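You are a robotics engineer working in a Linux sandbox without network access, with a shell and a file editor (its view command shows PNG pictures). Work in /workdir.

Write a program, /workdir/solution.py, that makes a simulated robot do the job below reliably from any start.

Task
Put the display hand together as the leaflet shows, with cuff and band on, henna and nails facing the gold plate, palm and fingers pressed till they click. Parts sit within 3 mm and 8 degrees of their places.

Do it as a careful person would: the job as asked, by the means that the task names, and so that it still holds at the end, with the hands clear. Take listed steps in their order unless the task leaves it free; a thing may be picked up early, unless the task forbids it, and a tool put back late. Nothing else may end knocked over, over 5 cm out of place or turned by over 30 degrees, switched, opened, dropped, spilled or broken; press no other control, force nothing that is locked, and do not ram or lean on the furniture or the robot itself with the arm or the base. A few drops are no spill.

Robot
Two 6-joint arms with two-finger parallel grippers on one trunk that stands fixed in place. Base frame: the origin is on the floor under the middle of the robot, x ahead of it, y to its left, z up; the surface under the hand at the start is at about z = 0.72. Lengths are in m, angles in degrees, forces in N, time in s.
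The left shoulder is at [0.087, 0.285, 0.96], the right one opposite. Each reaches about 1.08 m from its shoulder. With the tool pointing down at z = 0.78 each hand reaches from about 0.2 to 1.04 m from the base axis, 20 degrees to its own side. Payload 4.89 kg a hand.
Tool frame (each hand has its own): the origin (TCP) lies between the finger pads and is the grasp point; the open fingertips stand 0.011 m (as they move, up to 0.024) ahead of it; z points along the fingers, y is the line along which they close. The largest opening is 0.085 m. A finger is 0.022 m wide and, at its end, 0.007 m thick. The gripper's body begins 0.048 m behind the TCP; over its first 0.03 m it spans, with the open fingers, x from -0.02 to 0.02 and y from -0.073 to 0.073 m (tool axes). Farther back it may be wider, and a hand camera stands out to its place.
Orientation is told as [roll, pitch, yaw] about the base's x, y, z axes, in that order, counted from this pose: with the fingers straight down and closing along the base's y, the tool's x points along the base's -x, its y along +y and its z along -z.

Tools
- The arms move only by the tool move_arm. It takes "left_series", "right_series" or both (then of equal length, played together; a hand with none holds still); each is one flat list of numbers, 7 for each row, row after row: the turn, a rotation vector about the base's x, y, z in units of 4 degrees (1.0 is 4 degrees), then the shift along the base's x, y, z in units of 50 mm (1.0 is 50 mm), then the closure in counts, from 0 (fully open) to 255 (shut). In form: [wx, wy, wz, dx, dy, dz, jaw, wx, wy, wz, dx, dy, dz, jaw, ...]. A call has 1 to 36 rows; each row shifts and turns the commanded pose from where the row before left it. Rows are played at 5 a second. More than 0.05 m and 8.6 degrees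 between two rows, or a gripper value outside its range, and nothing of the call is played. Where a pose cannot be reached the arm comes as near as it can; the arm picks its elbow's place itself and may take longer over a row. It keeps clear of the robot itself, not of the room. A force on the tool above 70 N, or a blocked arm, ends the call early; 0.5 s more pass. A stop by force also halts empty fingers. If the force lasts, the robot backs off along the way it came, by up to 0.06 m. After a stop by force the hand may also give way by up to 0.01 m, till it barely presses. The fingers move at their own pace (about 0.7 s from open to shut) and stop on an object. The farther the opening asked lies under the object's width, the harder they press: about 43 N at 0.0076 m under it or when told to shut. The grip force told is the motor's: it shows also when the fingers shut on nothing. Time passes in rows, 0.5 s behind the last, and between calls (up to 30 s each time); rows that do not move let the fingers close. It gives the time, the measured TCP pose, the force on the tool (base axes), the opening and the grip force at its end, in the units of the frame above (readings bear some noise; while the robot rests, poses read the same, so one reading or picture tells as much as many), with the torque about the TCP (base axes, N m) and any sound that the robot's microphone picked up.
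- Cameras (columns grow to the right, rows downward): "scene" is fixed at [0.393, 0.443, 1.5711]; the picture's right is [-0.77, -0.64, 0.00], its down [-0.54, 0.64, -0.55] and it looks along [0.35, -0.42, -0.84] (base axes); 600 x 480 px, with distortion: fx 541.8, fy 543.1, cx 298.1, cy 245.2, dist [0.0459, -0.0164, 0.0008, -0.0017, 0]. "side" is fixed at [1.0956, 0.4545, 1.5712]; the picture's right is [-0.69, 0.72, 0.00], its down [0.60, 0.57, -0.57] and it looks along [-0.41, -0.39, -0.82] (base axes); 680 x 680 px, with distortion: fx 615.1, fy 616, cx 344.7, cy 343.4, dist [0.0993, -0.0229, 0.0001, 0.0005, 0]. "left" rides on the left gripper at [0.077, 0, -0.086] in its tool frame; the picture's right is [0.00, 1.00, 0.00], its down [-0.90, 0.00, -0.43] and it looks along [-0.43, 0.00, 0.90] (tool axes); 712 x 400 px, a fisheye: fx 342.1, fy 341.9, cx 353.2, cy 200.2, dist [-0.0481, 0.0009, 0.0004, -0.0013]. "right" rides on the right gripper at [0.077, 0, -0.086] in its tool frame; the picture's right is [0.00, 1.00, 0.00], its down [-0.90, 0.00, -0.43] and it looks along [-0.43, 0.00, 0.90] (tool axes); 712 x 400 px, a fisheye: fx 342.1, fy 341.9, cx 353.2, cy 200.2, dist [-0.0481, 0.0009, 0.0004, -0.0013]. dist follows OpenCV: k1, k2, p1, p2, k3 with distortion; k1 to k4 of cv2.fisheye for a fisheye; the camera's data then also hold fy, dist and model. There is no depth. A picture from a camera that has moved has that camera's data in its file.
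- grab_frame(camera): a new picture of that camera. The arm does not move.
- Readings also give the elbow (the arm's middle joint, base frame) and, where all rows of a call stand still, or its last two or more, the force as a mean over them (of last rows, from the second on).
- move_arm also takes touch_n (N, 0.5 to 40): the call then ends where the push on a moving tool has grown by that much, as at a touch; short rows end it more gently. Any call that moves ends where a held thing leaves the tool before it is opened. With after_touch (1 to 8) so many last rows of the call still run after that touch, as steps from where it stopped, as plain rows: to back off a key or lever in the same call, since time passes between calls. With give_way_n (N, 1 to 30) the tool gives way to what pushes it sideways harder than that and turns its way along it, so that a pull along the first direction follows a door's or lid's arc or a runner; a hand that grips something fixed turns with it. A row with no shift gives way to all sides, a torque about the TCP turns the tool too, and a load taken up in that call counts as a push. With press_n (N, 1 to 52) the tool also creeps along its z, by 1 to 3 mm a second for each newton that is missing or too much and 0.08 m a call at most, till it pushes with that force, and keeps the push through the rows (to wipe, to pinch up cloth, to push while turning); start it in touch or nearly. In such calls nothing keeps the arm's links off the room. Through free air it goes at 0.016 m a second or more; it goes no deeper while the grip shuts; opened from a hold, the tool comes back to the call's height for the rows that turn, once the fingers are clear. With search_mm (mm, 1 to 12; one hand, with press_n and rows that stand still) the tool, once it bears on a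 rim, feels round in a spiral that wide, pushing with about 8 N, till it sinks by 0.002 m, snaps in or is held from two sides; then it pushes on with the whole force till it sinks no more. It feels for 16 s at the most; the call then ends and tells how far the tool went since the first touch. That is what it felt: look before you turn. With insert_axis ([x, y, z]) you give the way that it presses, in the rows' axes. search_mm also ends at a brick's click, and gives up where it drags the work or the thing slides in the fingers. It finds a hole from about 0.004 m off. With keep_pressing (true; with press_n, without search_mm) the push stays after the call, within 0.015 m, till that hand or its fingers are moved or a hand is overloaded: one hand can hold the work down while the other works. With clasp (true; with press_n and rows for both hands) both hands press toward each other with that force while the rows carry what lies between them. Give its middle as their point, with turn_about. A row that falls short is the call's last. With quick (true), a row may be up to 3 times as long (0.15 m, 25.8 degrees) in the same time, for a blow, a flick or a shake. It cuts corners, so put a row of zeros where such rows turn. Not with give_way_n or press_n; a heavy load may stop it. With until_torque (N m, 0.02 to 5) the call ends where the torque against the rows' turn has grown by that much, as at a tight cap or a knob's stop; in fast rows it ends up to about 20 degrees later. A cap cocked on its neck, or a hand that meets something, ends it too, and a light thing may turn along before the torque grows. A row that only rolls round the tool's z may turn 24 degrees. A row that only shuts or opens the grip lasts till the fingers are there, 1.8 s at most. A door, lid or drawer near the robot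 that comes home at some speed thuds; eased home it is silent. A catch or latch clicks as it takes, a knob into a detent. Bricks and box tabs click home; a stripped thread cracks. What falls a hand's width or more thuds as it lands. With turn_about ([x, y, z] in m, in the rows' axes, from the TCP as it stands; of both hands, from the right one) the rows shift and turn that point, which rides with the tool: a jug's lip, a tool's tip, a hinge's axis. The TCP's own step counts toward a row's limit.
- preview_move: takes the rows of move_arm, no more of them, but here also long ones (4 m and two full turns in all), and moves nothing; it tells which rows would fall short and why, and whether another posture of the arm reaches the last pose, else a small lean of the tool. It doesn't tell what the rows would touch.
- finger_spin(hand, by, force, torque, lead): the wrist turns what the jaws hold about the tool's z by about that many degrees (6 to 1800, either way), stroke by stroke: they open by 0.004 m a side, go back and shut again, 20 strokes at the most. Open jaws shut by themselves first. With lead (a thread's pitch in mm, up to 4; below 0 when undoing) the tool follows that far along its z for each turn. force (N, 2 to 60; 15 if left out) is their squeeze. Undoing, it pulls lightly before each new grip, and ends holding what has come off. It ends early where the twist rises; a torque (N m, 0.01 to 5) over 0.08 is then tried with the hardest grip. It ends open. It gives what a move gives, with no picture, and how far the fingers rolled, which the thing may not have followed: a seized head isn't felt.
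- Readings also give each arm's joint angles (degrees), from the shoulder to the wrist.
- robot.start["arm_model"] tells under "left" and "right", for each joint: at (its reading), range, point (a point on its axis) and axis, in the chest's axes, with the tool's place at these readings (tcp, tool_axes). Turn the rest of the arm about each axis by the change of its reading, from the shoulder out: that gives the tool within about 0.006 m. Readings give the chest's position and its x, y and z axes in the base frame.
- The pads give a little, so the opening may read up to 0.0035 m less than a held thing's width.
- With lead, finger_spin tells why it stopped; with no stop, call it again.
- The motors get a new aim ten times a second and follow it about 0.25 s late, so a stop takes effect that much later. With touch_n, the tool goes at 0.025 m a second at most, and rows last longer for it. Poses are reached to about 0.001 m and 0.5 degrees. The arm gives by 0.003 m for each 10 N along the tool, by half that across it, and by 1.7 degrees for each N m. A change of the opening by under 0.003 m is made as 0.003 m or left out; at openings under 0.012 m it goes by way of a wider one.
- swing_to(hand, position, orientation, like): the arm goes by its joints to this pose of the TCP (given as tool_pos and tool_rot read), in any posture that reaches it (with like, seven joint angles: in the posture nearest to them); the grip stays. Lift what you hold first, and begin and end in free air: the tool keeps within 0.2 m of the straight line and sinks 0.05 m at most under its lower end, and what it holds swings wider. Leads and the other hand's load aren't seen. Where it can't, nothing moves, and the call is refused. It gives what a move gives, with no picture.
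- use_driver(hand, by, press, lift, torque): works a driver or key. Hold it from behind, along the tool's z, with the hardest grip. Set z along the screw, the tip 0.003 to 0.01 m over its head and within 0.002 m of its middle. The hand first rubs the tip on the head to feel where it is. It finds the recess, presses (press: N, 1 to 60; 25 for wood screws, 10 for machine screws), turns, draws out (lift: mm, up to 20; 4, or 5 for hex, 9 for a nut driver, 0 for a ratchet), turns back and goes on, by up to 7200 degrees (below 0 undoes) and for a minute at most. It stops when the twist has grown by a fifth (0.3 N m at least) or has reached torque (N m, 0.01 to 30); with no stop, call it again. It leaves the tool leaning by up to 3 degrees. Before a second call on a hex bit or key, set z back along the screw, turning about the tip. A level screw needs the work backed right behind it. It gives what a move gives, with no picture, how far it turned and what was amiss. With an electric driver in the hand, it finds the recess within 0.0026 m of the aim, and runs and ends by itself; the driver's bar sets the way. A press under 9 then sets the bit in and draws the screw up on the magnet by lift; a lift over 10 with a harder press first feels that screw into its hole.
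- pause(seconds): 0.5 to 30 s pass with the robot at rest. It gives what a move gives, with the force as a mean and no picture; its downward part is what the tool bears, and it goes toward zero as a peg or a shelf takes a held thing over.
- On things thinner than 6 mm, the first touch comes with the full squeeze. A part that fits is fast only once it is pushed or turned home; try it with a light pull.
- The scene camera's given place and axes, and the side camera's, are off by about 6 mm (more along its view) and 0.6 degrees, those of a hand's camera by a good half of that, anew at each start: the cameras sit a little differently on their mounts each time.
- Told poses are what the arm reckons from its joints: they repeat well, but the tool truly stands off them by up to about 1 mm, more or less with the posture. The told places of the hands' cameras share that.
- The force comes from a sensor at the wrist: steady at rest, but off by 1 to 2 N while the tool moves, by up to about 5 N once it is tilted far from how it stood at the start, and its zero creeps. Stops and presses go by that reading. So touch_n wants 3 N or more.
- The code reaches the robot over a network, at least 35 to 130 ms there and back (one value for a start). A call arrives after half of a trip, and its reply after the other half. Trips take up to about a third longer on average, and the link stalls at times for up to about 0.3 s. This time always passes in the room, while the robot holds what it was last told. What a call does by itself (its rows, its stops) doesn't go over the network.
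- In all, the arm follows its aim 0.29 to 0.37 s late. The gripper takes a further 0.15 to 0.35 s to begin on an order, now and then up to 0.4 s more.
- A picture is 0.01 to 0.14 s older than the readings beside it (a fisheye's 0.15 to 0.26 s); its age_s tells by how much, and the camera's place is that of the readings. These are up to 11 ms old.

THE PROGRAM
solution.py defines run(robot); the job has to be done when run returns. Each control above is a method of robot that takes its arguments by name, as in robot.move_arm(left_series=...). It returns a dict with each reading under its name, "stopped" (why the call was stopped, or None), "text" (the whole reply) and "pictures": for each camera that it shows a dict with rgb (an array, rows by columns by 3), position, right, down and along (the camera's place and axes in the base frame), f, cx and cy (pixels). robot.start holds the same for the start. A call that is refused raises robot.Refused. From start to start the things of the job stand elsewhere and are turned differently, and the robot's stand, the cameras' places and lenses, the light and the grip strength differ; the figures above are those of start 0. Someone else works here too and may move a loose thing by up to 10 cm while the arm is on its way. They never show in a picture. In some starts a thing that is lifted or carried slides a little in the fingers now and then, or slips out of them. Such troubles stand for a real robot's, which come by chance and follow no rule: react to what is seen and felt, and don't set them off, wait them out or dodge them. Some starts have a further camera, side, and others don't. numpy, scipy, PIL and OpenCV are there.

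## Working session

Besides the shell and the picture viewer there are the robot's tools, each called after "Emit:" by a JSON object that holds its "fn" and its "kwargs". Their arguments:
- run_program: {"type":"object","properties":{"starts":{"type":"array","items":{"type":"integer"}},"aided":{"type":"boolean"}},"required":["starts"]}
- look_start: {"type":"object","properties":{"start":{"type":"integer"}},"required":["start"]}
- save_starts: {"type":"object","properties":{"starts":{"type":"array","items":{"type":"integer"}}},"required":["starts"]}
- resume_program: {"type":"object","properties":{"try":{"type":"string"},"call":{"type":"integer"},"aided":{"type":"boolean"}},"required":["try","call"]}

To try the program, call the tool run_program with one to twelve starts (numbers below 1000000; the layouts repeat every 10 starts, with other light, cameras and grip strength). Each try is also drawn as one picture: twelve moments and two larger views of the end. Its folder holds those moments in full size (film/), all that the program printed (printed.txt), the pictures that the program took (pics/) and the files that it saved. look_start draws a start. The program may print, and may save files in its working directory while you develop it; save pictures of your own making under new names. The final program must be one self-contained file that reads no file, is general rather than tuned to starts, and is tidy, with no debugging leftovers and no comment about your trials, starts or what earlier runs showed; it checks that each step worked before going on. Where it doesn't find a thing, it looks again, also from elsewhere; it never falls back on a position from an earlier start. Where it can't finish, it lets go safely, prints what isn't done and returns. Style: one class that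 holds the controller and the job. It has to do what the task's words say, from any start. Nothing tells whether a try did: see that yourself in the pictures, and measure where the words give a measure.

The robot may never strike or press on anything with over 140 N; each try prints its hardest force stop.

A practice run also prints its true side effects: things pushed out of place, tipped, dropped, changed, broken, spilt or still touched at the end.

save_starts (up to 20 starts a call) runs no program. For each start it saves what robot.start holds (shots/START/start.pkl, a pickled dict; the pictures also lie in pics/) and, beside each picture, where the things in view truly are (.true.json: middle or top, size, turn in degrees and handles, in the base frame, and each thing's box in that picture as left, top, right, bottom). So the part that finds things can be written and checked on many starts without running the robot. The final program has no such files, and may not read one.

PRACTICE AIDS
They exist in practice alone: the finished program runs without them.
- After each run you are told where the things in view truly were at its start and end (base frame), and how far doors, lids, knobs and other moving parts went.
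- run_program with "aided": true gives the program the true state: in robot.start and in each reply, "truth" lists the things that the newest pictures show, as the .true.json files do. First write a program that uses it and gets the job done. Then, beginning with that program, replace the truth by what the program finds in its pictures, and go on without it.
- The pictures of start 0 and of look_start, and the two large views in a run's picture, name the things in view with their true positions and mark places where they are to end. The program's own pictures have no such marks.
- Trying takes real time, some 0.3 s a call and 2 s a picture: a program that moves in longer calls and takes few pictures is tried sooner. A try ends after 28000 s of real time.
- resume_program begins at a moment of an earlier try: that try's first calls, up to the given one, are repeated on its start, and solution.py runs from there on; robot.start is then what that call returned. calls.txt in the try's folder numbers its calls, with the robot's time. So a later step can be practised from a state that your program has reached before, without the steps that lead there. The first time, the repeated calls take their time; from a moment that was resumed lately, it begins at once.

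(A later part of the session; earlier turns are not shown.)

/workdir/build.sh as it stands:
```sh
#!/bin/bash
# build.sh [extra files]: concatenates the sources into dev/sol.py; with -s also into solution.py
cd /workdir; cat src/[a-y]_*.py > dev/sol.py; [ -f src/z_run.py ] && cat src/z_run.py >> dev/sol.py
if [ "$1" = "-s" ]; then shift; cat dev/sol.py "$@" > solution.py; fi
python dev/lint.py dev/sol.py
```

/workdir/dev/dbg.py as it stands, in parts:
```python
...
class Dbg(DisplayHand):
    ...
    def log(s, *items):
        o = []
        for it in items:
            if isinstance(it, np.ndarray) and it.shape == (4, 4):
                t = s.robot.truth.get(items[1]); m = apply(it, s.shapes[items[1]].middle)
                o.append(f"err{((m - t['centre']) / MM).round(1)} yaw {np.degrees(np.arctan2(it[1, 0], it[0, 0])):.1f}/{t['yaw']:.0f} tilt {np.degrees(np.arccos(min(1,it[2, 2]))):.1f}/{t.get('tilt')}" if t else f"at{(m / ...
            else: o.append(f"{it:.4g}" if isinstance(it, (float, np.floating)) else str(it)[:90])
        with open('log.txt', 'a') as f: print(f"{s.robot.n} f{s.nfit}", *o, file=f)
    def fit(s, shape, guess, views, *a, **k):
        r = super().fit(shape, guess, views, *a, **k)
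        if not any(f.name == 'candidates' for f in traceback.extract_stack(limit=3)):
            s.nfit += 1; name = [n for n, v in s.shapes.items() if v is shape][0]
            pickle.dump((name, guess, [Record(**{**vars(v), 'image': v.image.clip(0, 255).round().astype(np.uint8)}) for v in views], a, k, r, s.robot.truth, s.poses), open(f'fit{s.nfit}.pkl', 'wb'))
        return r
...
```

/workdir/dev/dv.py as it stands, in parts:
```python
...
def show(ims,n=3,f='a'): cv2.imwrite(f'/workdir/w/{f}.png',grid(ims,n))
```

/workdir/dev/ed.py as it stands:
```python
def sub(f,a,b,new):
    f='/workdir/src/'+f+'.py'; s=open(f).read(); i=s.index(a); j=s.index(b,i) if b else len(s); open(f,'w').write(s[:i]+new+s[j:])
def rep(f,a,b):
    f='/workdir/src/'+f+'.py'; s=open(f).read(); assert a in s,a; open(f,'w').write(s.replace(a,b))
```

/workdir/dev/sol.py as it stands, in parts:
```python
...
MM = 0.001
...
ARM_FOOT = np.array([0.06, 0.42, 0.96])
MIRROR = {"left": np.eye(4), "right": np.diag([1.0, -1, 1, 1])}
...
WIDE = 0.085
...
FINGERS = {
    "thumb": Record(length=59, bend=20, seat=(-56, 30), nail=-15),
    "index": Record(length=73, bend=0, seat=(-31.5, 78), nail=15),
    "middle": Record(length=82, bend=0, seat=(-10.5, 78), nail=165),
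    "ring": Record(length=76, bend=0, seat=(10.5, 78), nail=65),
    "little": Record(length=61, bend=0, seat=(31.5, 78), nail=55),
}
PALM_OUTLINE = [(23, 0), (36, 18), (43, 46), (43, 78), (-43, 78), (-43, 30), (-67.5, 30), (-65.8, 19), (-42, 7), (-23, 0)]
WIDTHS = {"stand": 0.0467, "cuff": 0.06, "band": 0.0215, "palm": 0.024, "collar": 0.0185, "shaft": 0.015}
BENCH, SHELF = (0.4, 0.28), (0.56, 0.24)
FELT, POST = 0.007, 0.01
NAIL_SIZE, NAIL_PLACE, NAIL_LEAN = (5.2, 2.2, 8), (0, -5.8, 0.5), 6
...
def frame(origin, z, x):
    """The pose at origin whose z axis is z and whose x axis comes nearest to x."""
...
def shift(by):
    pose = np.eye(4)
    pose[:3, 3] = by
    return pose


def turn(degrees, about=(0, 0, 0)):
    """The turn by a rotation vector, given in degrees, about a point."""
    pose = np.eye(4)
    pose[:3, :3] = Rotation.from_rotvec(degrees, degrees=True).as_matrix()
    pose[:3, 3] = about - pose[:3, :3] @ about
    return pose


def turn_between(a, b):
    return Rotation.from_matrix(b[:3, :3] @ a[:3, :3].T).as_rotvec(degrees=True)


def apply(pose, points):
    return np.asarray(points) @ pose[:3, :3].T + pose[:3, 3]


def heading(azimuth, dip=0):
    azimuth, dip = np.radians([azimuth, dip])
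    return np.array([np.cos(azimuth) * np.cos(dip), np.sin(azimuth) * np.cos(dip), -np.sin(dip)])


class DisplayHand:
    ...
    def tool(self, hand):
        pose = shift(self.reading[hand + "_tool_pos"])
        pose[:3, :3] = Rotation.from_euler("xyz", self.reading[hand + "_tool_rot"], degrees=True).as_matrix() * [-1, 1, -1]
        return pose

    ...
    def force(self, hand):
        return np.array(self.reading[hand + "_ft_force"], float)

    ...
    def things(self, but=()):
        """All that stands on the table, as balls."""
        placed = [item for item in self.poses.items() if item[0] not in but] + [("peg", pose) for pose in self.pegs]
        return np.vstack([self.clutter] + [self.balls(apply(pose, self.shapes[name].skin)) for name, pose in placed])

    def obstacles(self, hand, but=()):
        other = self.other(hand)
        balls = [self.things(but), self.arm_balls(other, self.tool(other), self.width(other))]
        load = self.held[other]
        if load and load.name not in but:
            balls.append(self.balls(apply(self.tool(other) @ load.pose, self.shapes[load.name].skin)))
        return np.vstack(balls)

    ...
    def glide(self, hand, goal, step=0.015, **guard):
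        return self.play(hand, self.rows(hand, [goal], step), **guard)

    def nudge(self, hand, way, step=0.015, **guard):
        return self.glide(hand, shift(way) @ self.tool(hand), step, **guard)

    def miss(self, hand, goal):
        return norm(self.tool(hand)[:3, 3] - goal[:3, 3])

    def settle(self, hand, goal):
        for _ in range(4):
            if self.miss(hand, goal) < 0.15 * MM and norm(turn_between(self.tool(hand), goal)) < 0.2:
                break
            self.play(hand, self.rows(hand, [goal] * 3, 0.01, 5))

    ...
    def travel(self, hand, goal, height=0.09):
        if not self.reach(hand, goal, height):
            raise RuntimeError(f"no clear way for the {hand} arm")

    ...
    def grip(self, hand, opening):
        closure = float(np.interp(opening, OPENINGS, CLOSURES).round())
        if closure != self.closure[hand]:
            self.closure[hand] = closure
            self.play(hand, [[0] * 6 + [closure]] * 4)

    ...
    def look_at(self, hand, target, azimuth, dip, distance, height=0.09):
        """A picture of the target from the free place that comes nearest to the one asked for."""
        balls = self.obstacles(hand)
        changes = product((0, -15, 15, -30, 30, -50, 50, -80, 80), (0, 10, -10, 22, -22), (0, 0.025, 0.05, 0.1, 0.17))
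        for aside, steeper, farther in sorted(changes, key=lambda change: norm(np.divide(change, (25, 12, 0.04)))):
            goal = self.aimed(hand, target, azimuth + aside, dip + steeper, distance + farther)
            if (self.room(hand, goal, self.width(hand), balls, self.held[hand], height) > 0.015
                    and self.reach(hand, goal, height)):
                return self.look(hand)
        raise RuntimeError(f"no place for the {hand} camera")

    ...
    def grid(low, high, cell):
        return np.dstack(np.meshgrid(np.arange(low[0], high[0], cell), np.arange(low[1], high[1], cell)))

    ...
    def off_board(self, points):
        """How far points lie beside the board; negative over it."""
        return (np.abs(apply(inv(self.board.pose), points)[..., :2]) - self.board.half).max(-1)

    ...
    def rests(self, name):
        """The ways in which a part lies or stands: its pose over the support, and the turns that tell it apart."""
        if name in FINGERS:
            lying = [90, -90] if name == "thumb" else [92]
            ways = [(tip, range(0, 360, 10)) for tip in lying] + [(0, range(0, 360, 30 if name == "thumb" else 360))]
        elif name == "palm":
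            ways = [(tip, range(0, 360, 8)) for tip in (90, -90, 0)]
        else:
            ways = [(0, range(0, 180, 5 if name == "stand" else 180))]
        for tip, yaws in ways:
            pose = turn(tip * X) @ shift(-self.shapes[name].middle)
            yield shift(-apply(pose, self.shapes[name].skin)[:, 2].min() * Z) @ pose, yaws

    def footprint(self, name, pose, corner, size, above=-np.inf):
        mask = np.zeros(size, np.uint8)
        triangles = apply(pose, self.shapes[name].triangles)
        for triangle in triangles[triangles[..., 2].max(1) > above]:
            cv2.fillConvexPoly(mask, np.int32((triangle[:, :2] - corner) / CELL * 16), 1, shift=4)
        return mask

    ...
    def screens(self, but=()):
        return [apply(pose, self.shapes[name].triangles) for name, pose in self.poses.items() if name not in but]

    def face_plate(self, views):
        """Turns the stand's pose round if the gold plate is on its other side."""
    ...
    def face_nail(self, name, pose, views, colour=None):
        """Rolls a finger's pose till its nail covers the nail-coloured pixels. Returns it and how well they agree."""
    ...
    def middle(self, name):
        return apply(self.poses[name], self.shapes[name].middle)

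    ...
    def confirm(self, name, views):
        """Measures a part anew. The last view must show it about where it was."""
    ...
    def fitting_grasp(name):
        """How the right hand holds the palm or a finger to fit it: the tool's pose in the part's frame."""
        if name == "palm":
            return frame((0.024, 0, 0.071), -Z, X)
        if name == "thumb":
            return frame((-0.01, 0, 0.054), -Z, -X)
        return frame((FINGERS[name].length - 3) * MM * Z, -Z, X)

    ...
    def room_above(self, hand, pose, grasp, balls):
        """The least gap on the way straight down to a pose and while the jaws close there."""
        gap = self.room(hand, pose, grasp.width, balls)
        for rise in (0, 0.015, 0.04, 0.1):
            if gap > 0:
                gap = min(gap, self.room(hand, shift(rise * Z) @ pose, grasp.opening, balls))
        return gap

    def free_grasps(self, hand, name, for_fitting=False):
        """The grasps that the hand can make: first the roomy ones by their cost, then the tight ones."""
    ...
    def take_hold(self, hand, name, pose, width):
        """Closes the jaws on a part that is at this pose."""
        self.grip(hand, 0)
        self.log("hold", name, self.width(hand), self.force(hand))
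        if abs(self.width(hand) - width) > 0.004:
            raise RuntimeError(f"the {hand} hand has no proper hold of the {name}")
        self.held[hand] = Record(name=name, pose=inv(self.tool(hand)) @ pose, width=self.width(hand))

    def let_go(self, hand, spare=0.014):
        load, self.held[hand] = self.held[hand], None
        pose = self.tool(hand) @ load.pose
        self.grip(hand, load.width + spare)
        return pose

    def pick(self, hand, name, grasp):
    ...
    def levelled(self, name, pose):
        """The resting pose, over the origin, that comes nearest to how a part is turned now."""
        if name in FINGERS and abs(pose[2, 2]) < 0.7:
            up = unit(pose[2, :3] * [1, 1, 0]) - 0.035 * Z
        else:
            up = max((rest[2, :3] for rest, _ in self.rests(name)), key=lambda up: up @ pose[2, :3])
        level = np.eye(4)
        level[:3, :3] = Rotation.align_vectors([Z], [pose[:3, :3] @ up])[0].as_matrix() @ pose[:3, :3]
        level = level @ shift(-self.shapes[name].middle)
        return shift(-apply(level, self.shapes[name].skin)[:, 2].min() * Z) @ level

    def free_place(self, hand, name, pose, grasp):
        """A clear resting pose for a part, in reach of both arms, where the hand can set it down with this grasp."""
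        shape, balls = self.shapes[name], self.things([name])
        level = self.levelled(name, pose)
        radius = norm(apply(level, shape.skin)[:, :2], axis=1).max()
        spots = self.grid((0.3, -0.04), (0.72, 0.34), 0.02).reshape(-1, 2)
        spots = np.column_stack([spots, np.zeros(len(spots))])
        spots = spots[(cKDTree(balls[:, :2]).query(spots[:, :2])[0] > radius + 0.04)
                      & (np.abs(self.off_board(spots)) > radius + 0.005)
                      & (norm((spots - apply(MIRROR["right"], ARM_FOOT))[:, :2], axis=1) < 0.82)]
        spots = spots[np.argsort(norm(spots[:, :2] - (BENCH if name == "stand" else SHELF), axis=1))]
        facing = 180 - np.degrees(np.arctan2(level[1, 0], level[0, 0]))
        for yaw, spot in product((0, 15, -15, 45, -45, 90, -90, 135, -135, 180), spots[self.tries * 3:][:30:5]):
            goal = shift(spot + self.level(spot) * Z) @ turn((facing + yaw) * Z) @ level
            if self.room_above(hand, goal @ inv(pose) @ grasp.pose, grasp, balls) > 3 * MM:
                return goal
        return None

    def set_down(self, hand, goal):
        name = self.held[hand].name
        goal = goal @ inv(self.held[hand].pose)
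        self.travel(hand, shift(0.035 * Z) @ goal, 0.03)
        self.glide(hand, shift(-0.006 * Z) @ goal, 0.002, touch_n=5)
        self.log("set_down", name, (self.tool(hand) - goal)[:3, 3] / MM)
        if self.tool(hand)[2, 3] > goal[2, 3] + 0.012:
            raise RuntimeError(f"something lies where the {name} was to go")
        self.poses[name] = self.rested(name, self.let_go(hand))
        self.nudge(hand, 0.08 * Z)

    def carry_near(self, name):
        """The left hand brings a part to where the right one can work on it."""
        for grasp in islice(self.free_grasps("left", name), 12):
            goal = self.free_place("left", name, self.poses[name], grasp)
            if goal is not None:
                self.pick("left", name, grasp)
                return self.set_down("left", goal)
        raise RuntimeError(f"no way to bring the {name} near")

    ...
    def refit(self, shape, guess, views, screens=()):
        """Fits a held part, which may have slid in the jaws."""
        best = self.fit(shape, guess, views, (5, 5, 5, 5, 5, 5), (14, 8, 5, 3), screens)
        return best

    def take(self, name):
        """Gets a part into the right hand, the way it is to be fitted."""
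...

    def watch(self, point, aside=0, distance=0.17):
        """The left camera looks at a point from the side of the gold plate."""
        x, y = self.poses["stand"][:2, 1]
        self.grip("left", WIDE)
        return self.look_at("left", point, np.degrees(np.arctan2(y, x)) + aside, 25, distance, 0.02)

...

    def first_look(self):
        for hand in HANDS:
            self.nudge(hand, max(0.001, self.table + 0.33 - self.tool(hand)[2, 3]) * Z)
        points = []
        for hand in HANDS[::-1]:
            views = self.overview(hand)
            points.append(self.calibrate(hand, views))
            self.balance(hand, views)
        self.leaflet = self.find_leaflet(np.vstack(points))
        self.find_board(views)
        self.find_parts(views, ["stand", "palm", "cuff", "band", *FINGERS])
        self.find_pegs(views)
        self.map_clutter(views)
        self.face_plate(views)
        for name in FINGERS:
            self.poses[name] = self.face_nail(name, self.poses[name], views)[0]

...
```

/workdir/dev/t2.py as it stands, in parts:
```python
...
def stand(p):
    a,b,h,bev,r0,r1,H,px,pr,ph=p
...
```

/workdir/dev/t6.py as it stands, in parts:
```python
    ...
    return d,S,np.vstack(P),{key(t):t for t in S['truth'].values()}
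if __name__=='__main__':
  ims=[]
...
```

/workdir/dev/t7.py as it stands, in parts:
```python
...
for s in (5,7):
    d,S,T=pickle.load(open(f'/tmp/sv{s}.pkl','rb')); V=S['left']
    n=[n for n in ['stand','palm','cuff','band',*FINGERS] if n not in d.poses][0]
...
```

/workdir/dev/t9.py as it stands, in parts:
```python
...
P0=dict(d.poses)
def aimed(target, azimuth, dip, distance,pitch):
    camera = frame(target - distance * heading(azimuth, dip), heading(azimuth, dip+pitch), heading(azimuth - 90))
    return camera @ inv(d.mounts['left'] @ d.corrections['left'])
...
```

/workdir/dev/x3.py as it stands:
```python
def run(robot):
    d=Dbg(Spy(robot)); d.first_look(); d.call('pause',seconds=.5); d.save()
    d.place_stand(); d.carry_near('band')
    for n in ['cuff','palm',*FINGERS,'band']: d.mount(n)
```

```bash
cd /workdir/dev && python - <<'EOF'
from ed import *
rep('a_head','BENCH, SHELF = (0.4, 0.28), (0.56, 0.24)','BENCH, SHELF = (0.46, 0.27), (0.56, 0.1)')
sub('g_look','    def aimed(','        balls = self.obstacles(hand)','''    def aimed(self, hand, target, azimuth, dip, distance, stoop):
        """The tool's pose for its camera to see a target in this direction, stoop degrees over the picture's middle."""
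        camera = frame(target - distance * heading(azimuth, dip), heading(azimuth, dip + stoop), heading(azimuth - 90))
        return camera @ inv(self.mounts[hand] @ self.corrections[hand])

    def look_at(self, hand, target, azimuth, dip, distance, height=0.09, stoop=0):
        """A picture of the target from the free place that comes nearest to the one asked for."""
''')
sub('g_look','        changes = product((0, -15','            if (self.room','''        changes = product((0, -7, 7, -15, 15, -30, 30, -50, 50, -80, 80), (0, 8, -8, 20, -20), (0, 0.02, 0.05, 0.1, 0.17))
        for aside, steeper, farther in sorted(changes, key=lambda change: norm(np.divide(change, (15, 12, 0.04)))):
            goal = self.aimed(hand, target, azimuth + aside, dip + steeper, distance + farther, stoop)
''')
sub('h_find','        if name in FINGERS:\n            lying','    def footprint','''        around = range(0, 360, 10)
        if name == "thumb":
            ways = [(89, 13, around), (-89, -13, around), (0, 0, around[::3])]
        elif name in FINGERS:
            ways = [(92, 0, around), (0, 0, [0])]
        elif name == "palm":
            ways = [(tip, 0, range(0, 360, 8)) for tip in (90, -90, 0)]
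        else:
            ways = [(0, 0, range(0, 180, 5) if name == "stand" else [0])]
        for tip, roll, yaws in ways:
            pose = turn(tip * X) @ turn(roll * Z) @ shift(-self.shapes[name].middle)
            yield shift(-apply(pose, self.shapes[name].skin)[:, 2].min() * Z) @ pose, yaws

''')
rep('i_handle','''        if name in FINGERS and abs(pose[2, 2]) < 0.7:''','''        if name in FINGERS and name != "thumb" and abs(pose[2, 2]) < 0.7:''')
sub('i_handle','    def free_place(','    def set_down','''    def free_places(self, name, pose):
        """Clear resting poses for a part in reach of both arms; the bench is kept for the stand."""
        level = self.levelled(name, pose)
        radius = norm(apply(level, self.shapes[name].skin)[:, :2], axis=1).max()
        spots = self.grid((0.3, -0.05), (0.76, 0.34), 0.02).reshape(-1, 2)
        spots = np.column_stack([spots, np.zeros(len(spots))])
        spots = spots[(cKDTree(self.things([name])[:, :2]).query(spots[:, :2])[0] > radius + 0.025)
                      & (np.abs(self.off_board(spots)) > radius + 0.005)
                      & (norm((spots - apply(MIRROR["right"], ARM_FOOT))[:, :2], axis=1) < 0.83)
                      & ((norm(spots[:, :2] - BENCH, axis=1) > radius + 0.13) | (name == "stand"))]
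        spots = spots[np.argsort(norm(spots[:, :2] - (BENCH if name == "stand" else SHELF), axis=1))]
        facing = 180 - np.degrees(np.arctan2(level[1, 0], level[0, 0]))
        for yaw, spot in product((0, 45, -45, 90, -90, 135, -135, 180), spots[:20:5]):
            yield shift(spot + self.level(spot) * Z) @ turn((facing + yaw) * Z) @ level

''')
sub('i_handle','        for grasp in islice(self.free_grasps("left", name), 12):','        raise RuntimeError(f"no way to bring','''        pose, balls = self.poses[name], self.things([name])
        for goal, grasp in product(self.free_places(name, pose), islice(self.free_grasps("left", name), 30)):
            if self.room_above("left", goal @ inv(pose) @ grasp.pose, grasp, balls) > 3 * MM:
                self.pick("left", name, grasp)
                return self.set_down("left", goal)
''')
sub('k_job','    def watch(','    def first_look','''    def side_views(self, point, distance=0.15):
        """Two pictures of a point by the left camera, from either side of where the gold plate faces."""
        back = self.poses["stand"][:3, 1]
        azimuth = np.degrees(np.arctan2(back[1], back[0]))
        nearer = np.copysign(28, np.cross(back, self.tool("left")[:3, 2])[2])
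        self.grip("left", WIDE)
        return [self.look_at("left", point, azimuth + aside, 20, distance, 0.02, 18) for aside in (nearer, -nearer)]

    def watch(self, support, focus, point):
        """Side views of a point, each shifted so that it shows the support around the focus where it is known to be.

        They also tell if the stand has slid.
        """
        views, load = self.side_views(point), self.held["right"]
        held = [apply(self.tool("right") @ load.pose, self.shapes[load.name].triangles)] if load else []
        body = "palm" if "palm" in self.fitted else "stand"
        pose, share = self.fit(self.shapes[body], self.poses[body], views, (4, 4, 0.01, 0.01, 0.01, 0.3), (14, 8, 5, 3),
                               self.screens([body]) + held)
        self.log("watch", body, pose, share, (pose - self.poses[body])[:3, 3] / MM)
        if share < 0.33:
            raise RuntimeError(f"the {body} is not where it was")
        slide = pose @ inv(self.poses[body])
        self.poses.update({name: slide @ self.poses[name] for name in ("stand", *self.fitted)})
        for view in views:
            pose, share = self.fit(self.shapes[support], self.poses[support], [view], (1, 1, 1, 0.01, 0.01, 0.01), (5, 3),
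                                   self.screens([support]) + held, focus)
            self.log("register", support, (pose - self.poses[support])[:3, 3] / MM, share)
            correction = self.poses[support] @ inv(pose)
            view.pose, view.screens = correction @ view.pose, apply(correction, view.screens)
        return views

    def align(self, name, height):
        """Brings the part in the right hand to hang over the top of its support, which is this high over its seat."""
        load = self.held["right"]

        def hover():
            seat = self.seat(name)[1]
            if self.shapes[name].round:
                seat = frame(seat[:3, 3], Z, (frame(seat[:3, 3], -Z, seat[:3, 0]) @ load.pose)[:3, 0])
            return shift((height + HOVER) * Z) @ seat

        self.travel("right", shift(0.015 * Z) @ hover() @ inv(load.pose), 0.04)
        self.settle("right", hover() @ inv(load.pose))
        for _ in range(4):
            top = hover()[:3, 3] - HOVER * Z
            views = self.watch(self.seat(name)[0], top, top + 0.03 * Z)
            pose, share = self.refit(self.shapes[name], self.tool("right") @ load.pose, views, self.screens())
            self.log("align", name, pose, share, (pose - hover())[:3, 3] / MM, turn_between(hover(), pose))
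            if share < 0.3:
                raise RuntimeError(f"the {name} is not to be made out in the right hand")
            load.pose = inv(self.tool("right")) @ pose
            self.settle("right", hover() @ inv(load.pose))
            if norm((pose - hover())[:3, 3]) < 2.5 * MM and norm(turn_between(hover(), pose)) < 3:
                break

    def lower_on(self, name):
        """Lowers the part in the right hand onto its seat, and lets go of it."""
        load, height = self.held["right"], {"cuff": 0.058, "band": 0.06}.get(name, 0.012)
        for x, y in ((0, 0), (0, 0), (0, 0.8), (0, -0.8), (0.8, 0), (-0.8, 0)):
            self.align(name, height)
            goal = shift((x * MM, y * MM, 0.003 - HOVER)) @ self.tool("right")
            if self.glide("right", goal, 0.004, touch_n=5):
                self.settle("right", goal)
                self.nudge("right", -height * Z, 0.0015, touch_n=5)
            short = (self.tool("right") @ load.pose - self.seat(name)[1])[2, 3]
            self.log("lowered", name, short / MM, self.force("right"), self.reading["stopped"])
            if short < 0.007:
                self.poses[name] = self.let_go("right", 0.01)
                return self.nudge("right", (height + 0.03) * Z)
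            self.nudge("right", (height + HOVER - short) * Z)
        raise RuntimeError(f"the {name} doesn't go onto its seat")

    def inspect(self, name):
        """Measures a part on its seat. Returns how far it is shifted (mm) and turned (degrees) from there."""
        shape, (support, seat) = self.shapes[name], self.seat(name)
        views = self.watch(support, seat[:3, 3], apply(seat, (*shape.middle[:2], shape.high[2])))
        seat = self.seat(name)[1]
        pose, share = self.fit(shape, seat, views, (2, 2, 2, 3, 3, 5), screens=self.screens([name]))
        agreement = 1
        if name in FINGERS:
            pose, agreement = self.face_nail(name, pose, views)
            self.log("nails", np.array([turn_between(seat, self.face_nail(name, pose, [view])[0])[2] for view in views]))
        self.poses[name] = pose
        self.log("seated", name, pose, share, agreement, (pose - seat)[:3, 3] / MM, turn_between(seat, pose))
        return (pose - seat)[:3, 3] / MM, turn_between(seat, pose)

    def turn_nail(self, name):
        """Turns a finger on its pin, while it is still loose, till the nail faces the gold plate."""
        for _ in range(10):
            astray = self.inspect(name)[1][2]
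            if abs(astray) < 2.5:
                return
            start, end = (self.seat(name)[1] @ turn(side * np.clip(astray / 2, -15, 15) * Z) @ self.fitting_grasp(name)
                          for side in (1, -1))
            self.grip("right", WIDTHS["shaft"] + 0.01)
            self.travel("right", shift(0.04 * Z) @ start)
            self.glide("right", start, 0.005, touch_n=6)
            self.settle("right", start)
            self.take_hold("right", name, self.poses[name], WIDTHS["shaft"])
            self.glide("right", end)
            self.poses[name] = self.let_go("right", 0.01)
            self.nudge("right", 0.04 * Z)
        raise RuntimeError(f"the {name}'s nail doesn't come to face the plate")

    def press_home(self, name):
        """Presses on a part with the shut fingertips, harder and harder, till it clicks."""
        x = {"palm": 0, "thumb": -0.013}.get(name, 0.004)
        place = (x, 0, self.shapes[name].high[2] + self.tip(0))
        touch = self.seat(name)[1] @ frame(place, -Z, self.fitting_grasp(name)[:3, 0])
        self.travel("right", shift(0.015 * Z) @ touch)
        self.grip("right", 0)
        rest = self.force("right")[2]
        self.glide("right", shift(-0.003 * Z) @ touch, 0.002, touch_n=5)
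        for _ in range(20):
            if self.clicked or self.force("right")[2] - rest > 52 or self.miss("right", touch) > 0.005:
                break
            self.nudge("right", -2.5 * MM * Z)
            self.log("push", self.force("right"), (self.tool("right") - touch)[:3, 3] / MM, self.reading.get("heard"))
        self.nudge("right", 0.05 * Z, 0.005)
        if not self.clicked:
            raise RuntimeError(f"the {name} doesn't click")

    def mount(self, name):
        self.take(name)
        self.clicked = False
        self.lower_on(name)
        if name in FINGERS:
            self.turn_nail(name)
        if name not in ("cuff", "band"):
            self.press_home(name)
        self.inspect(name)
        self.fitted[name] = inv(self.poses["stand"]) @ self.poses[name]

    def place_stand(self):
        """Sets the stand on the bench, where both arms have room, with the gold plate to the left."""
        for name in PARTS:
            if name in self.poses and name not in self.fitted and norm(self.middle(name)[:2] - BENCH) < 0.14:
                self.carry_near(name)
        for _ in range(3):
            if norm(self.poses["stand"][:2, 3] - BENCH) > 0.05 or self.poses["stand"][1, 1] > -0.99:
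                self.carry_near("stand")
                views = self.side_views(self.middle("stand") + 0.04 * Z, 0.2)
                self.confirm("stand", views)
                self.face_plate(views)

''')
rep('a_head','FELT, POST = 0.007, 0.01','FELT, POST, HOVER = 0.007, 0.01, 0.016')
rep('a_head','PALM_OUTLINE =','PARTS = ("cuff", "palm", *FINGERS, "band")\nPALM_OUTLINE =')
EOF
cat > lg.sh <<'EOF'
#!/bin/bash
# lg.sh RUN [grep -v pattern]
grep -vE "${2:-STATE}" /workdir/runs/$1/log.txt | sed -E 's/stopped in row.*/TOUCH/; s/ +/ /g; s/\[ /[/g; s/ \]/]/g; s/ None//' | cut -c1-150
EOF
chmod +x lg.sh; cd ..; ./build.sh -s dev/dbg.py dev/x3.py
```

```text
(no output)
```

Emit:
{"fn": "run_program", "kwargs": {"starts": [1,2], "aided": true}}

```text
start 1: the program crashed; ended at 402 s after 202 calls; force stops 0; side effects: none; picture: runs/020_start1/film.png
truly, at the start (base frame, m): wrist stand middle [0.8, 0.127, 0.766], turned -9.0 degrees; jewelled cuff middle [0.968, 0.113, 0.735], turned 107.0 degrees; wedding band middle [1.04, 0.09, 0.741], turned 180.0 degrees; wooden palm middle [0.813, -0.06, 0.739], turned -164.0 degrees; wooden thumb middle [0.685, -0.075, 0.736], turned -85.0 degrees; wooden index finger middle [0.494, 0.102, 0.735], turned 28.0 degrees; wooden middle finger middle [0.61, 0.09, 0.768], turned 100.0 degrees; wooden ring finger middle [0.463, -0.068, 0.735], turned 20.0 degrees; wooden little finger middle [0.53, -0.054, 0.735], turned 22.0 degrees; display hand leaflet middle [0.79, -0.232, 0.853], turned 180.0 degrees; teal pile middle [0.321, -0.088, 0.77], turned 0.0 degrees; folded baby t-shirt middle [0.323, -0.081, 0.75], turned 1.0 degrees; folded baby t-shirt middle [0.321, -0.085, 0.73], turned -1.0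 degrees
truly, at the end (base frame, m): wrist stand middle [0.461, 0.27, 0.759], turned -180.0 degrees; jewelled cuff middle [0.462, 0.271, 0.748], turned -105.0 degrees; wedding band middle [0.6, 0.031, 0.731], turned 0.0 degrees; wooden palm middle [0.876, -0.056, 0.739], turned -167.0 degrees; wooden thumb middle [0.685, -0.075, 0.736], turned -85.0 degrees; wooden index finger middle [0.494, 0.102, 0.735], turned 28.0 degrees; wooden middle finger middle [0.61, 0.09, 0.768], turned 100.0 degrees; wooden ring finger middle [0.463, -0.068, 0.735], turned 20.0 degrees; wooden little finger middle [0.53, -0.054, 0.735], turned 22.0 degrees; blue felt board middle [0.79, 0.02, 0.731], turned 180.0 degrees; display hand leaflet middle [0.79, -0.232, 0.853], turned 180.0 degrees; pink washing basket middle [1.26, -0.085, 0.75], turned 0.0 degrees; yellow baby t-shirt middle [1.265, -0.08, 0.756], its own corners (two of the hem, then the upper outer ends) [[1.285, -0.113, 0.731], [1.221, -0.128, 0.726], [1.205, -0.121, 0.725], [1.315, -0.014, 0.725]], the middle of its top edge [1.229, -0.091, 0.758], 21% lying open
Traceback (most recent call last):
  File "solution.py", line 1398, in run
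    for n in ['cuff','palm',*FINGERS,'band']: d.mount(n)
                                              ~~~~~~~^^^
  File "solution.py", line 1394, in mount
    def mount(s, name): s.call('pause', seconds=0.5); s.save(); s.log('MOUNT', name, s.reading['time']); return super().mount(name)
                                                                                                                ~~~~~~~~~~~~~^^^^^^
  File "solution.py", line 1322, in mount
    self.take(name)
    ~~~~~~~~~^^^^^^
  File "solution.py", line 1176, in take
    self.pick("left", name, grasp)
    ~~~~~~~~~^^^^^^^^^^^^^^^^^^^^^
  File "solution.py", line 1043, in pick
    self.confirm(name, views)
    ~~~~~~~~~~~~^^^^^^^^^^^^^
  File "solution.py", line 941, in confirm
    raise RuntimeError(f"the {name} is not where it was")
RuntimeError: the palm is not where it was

start 2: the program crashed; ended at 447 s after 241 calls; force stops 0; side effects: dh palm is still touched; picture: runs/020_start2/film.png
truly, at the start (base frame, m): wrist stand middle [0.727, 0.155, 0.766], turned 111.0 degrees; jewelled cuff middle [1.003, 0.182, 0.733], turned 25.0 degrees; wedding band middle [1.04, 0.09, 0.741], turned 180.0 degrees; wooden palm middle [0.817, -0.083, 0.739], turned 16.0 degrees; wooden thumb middle [0.568, -0.088, 0.735], turned 131.0 degrees; wooden index finger middle [0.552, 0.157, 0.734], turned 27.0 degrees; wooden middle finger middle [0.61, 0.09, 0.768], turned 100.0 degrees; wooden ring finger middle [0.573, 0.04, 0.735], turned 125.0 degrees; wooden little finger middle [0.489, -0.061, 0.735], turned 92.0 degrees; display hand leaflet middle [0.789, -0.239, 0.853], turned -180.0 degrees; blue felt board middle [0.79, 0.02, 0.731], turned 180.0 degrees; teal pile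 middle [0.321, -0.088, 0.77], turned 0.0 degrees
truly, at the end (base frame, m): wrist stand middle [0.46, 0.271, 0.759], turned -180.0 degrees; jewelled cuff middle [0.461, 0.272, 0.748], turned 175.0 degrees; wedding band middle [0.481, 0.131, 0.731], turned 0.0 degrees; wooden palm middle [0.526, 0.094, 0.9], turned -77.0 degrees; wooden thumb middle [0.568, -0.088, 0.735], turned 131.0 degrees; wooden index finger middle [0.552, 0.157, 0.734], turned 27.0 degrees; wooden middle finger middle [0.61, 0.09, 0.768], turned 100.0 degrees; wooden ring finger middle [0.573, 0.04, 0.735], turned 125.0 degrees; wooden little finger middle [0.489, -0.061, 0.735], turned 92.0 degrees; teal pile middle [0.321, -0.088, 0.77], turned 0.0 degrees; folded baby t-shirt middle [0.323, -0.081, 0.75], turned 1.0 degrees; folded baby t-shirt middle [0.321, -0.085, 0.73], turned -1.0 degrees; blue felt board middle [0.79, 0.02, 0.731], turned 180.0 degrees; display hand leaflet middle [0.789, -0.239, 0.853], turned -180.0 degrees
Traceback (most recent call last):
  File "solution.py", line 1398, in run
    for n in ['cuff','palm',*FINGERS,'band']: d.mount(n)
                                              ~~~~~~~^^^
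  File "solution.py", line 1394, in mount
    def mount(s, name): s.call('pause', seconds=0.5); s.save(); s.log('MOUNT', name, s.reading['time']); return super().mount(name)
                                                                                                                ~~~~~~~~~~~~~^^^^^^
  File "solution.py", line 1324, in mount
    self.lower_on(name)
    ~~~~~~~~~~~~~^^^^^^
  File "solution.py", line 1258, in lower_on
    self.align(name, height)
    ~~~~~~~~~~^^^^^^^^^^^^^^
  File "solution.py", line 1240, in align
    self.travel("right", shift(0.015 * Z) @ hover() @ inv(load.pose), 0.04)
    ~~~~~~~~~~~^^^^^^^^^^^^^^^^^^^^^^^^^^^^^^^^^^^^^^^^^^^^^^^^^^^^^^^^^^^^
  File "solution.py", line 554, in travel
    raise RuntimeError(f"no clear way for the {hand} arm")
RuntimeError: no clear way for the right arm
```

```bash
cd /workdir/dev && cat > plan.py <<'EOF'
from dv import *
def plan(d,extra=(),lo=(.25,-.25),hi=(1.2,.38),k=700):
    im=np.full((int((hi[1]-lo[1])*k),int((hi[0]-lo[0])*k),3),255,np.uint8); P=lambda p:np.int32(np.stack([(p[...,0]-lo[0])*k,(hi[1]-p[...,1])*k],-1))
    c=apply(d.board.pose,[(a*d.board.half[0],b*d.board.half[1],0) for a,b in ((1,1),(1,-1),(-1,-1),(-1,1))]); cv2.fillConvexPoly(im,P(c),(255,220,200))
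    for b in d.clutter[np.argsort(-d.clutter[:,2])]: cv2.circle(im,tuple(P(b).tolist()),1,(0,0,255) if b[2]<.755 else (200,200,255),-1)
    for n,T in list(d.poses.items())+[('peg',p) for p in d.pegs]:
        for t in apply(T,d.shapes[n].triangles): cv2.fillConvexPoly(im,P(t),(0,0,0) if n=='peg' else (60,130,190))
    for n,T,col in extra:
        for p in P(apply(T,d.shapes[n].skin[::3] if isinstance(n,str) else n)): cv2.circle(im,tuple(p.tolist()),0,col)
    for r in (.927,1.08): cv2.circle(im,tuple(P(ARM_FOOT).tolist()),int(r*k),(0,160,0))
    return im
if __name__=='__main__':
    ims=[]
    for s in range(10):
        d,S,T=pickle.load(open(f'/tmp/sv{s}.pkl','rb')); im=plan(d,lo=(.38,-.2),hi=(1.2,.26),k=620); cv2.putText(im,str(s),(3,20),0,.7,(0,0,0)); ims.append(im)
    show(ims[1:],3)
EOF
python plan.py
```

```text
(no output)
```

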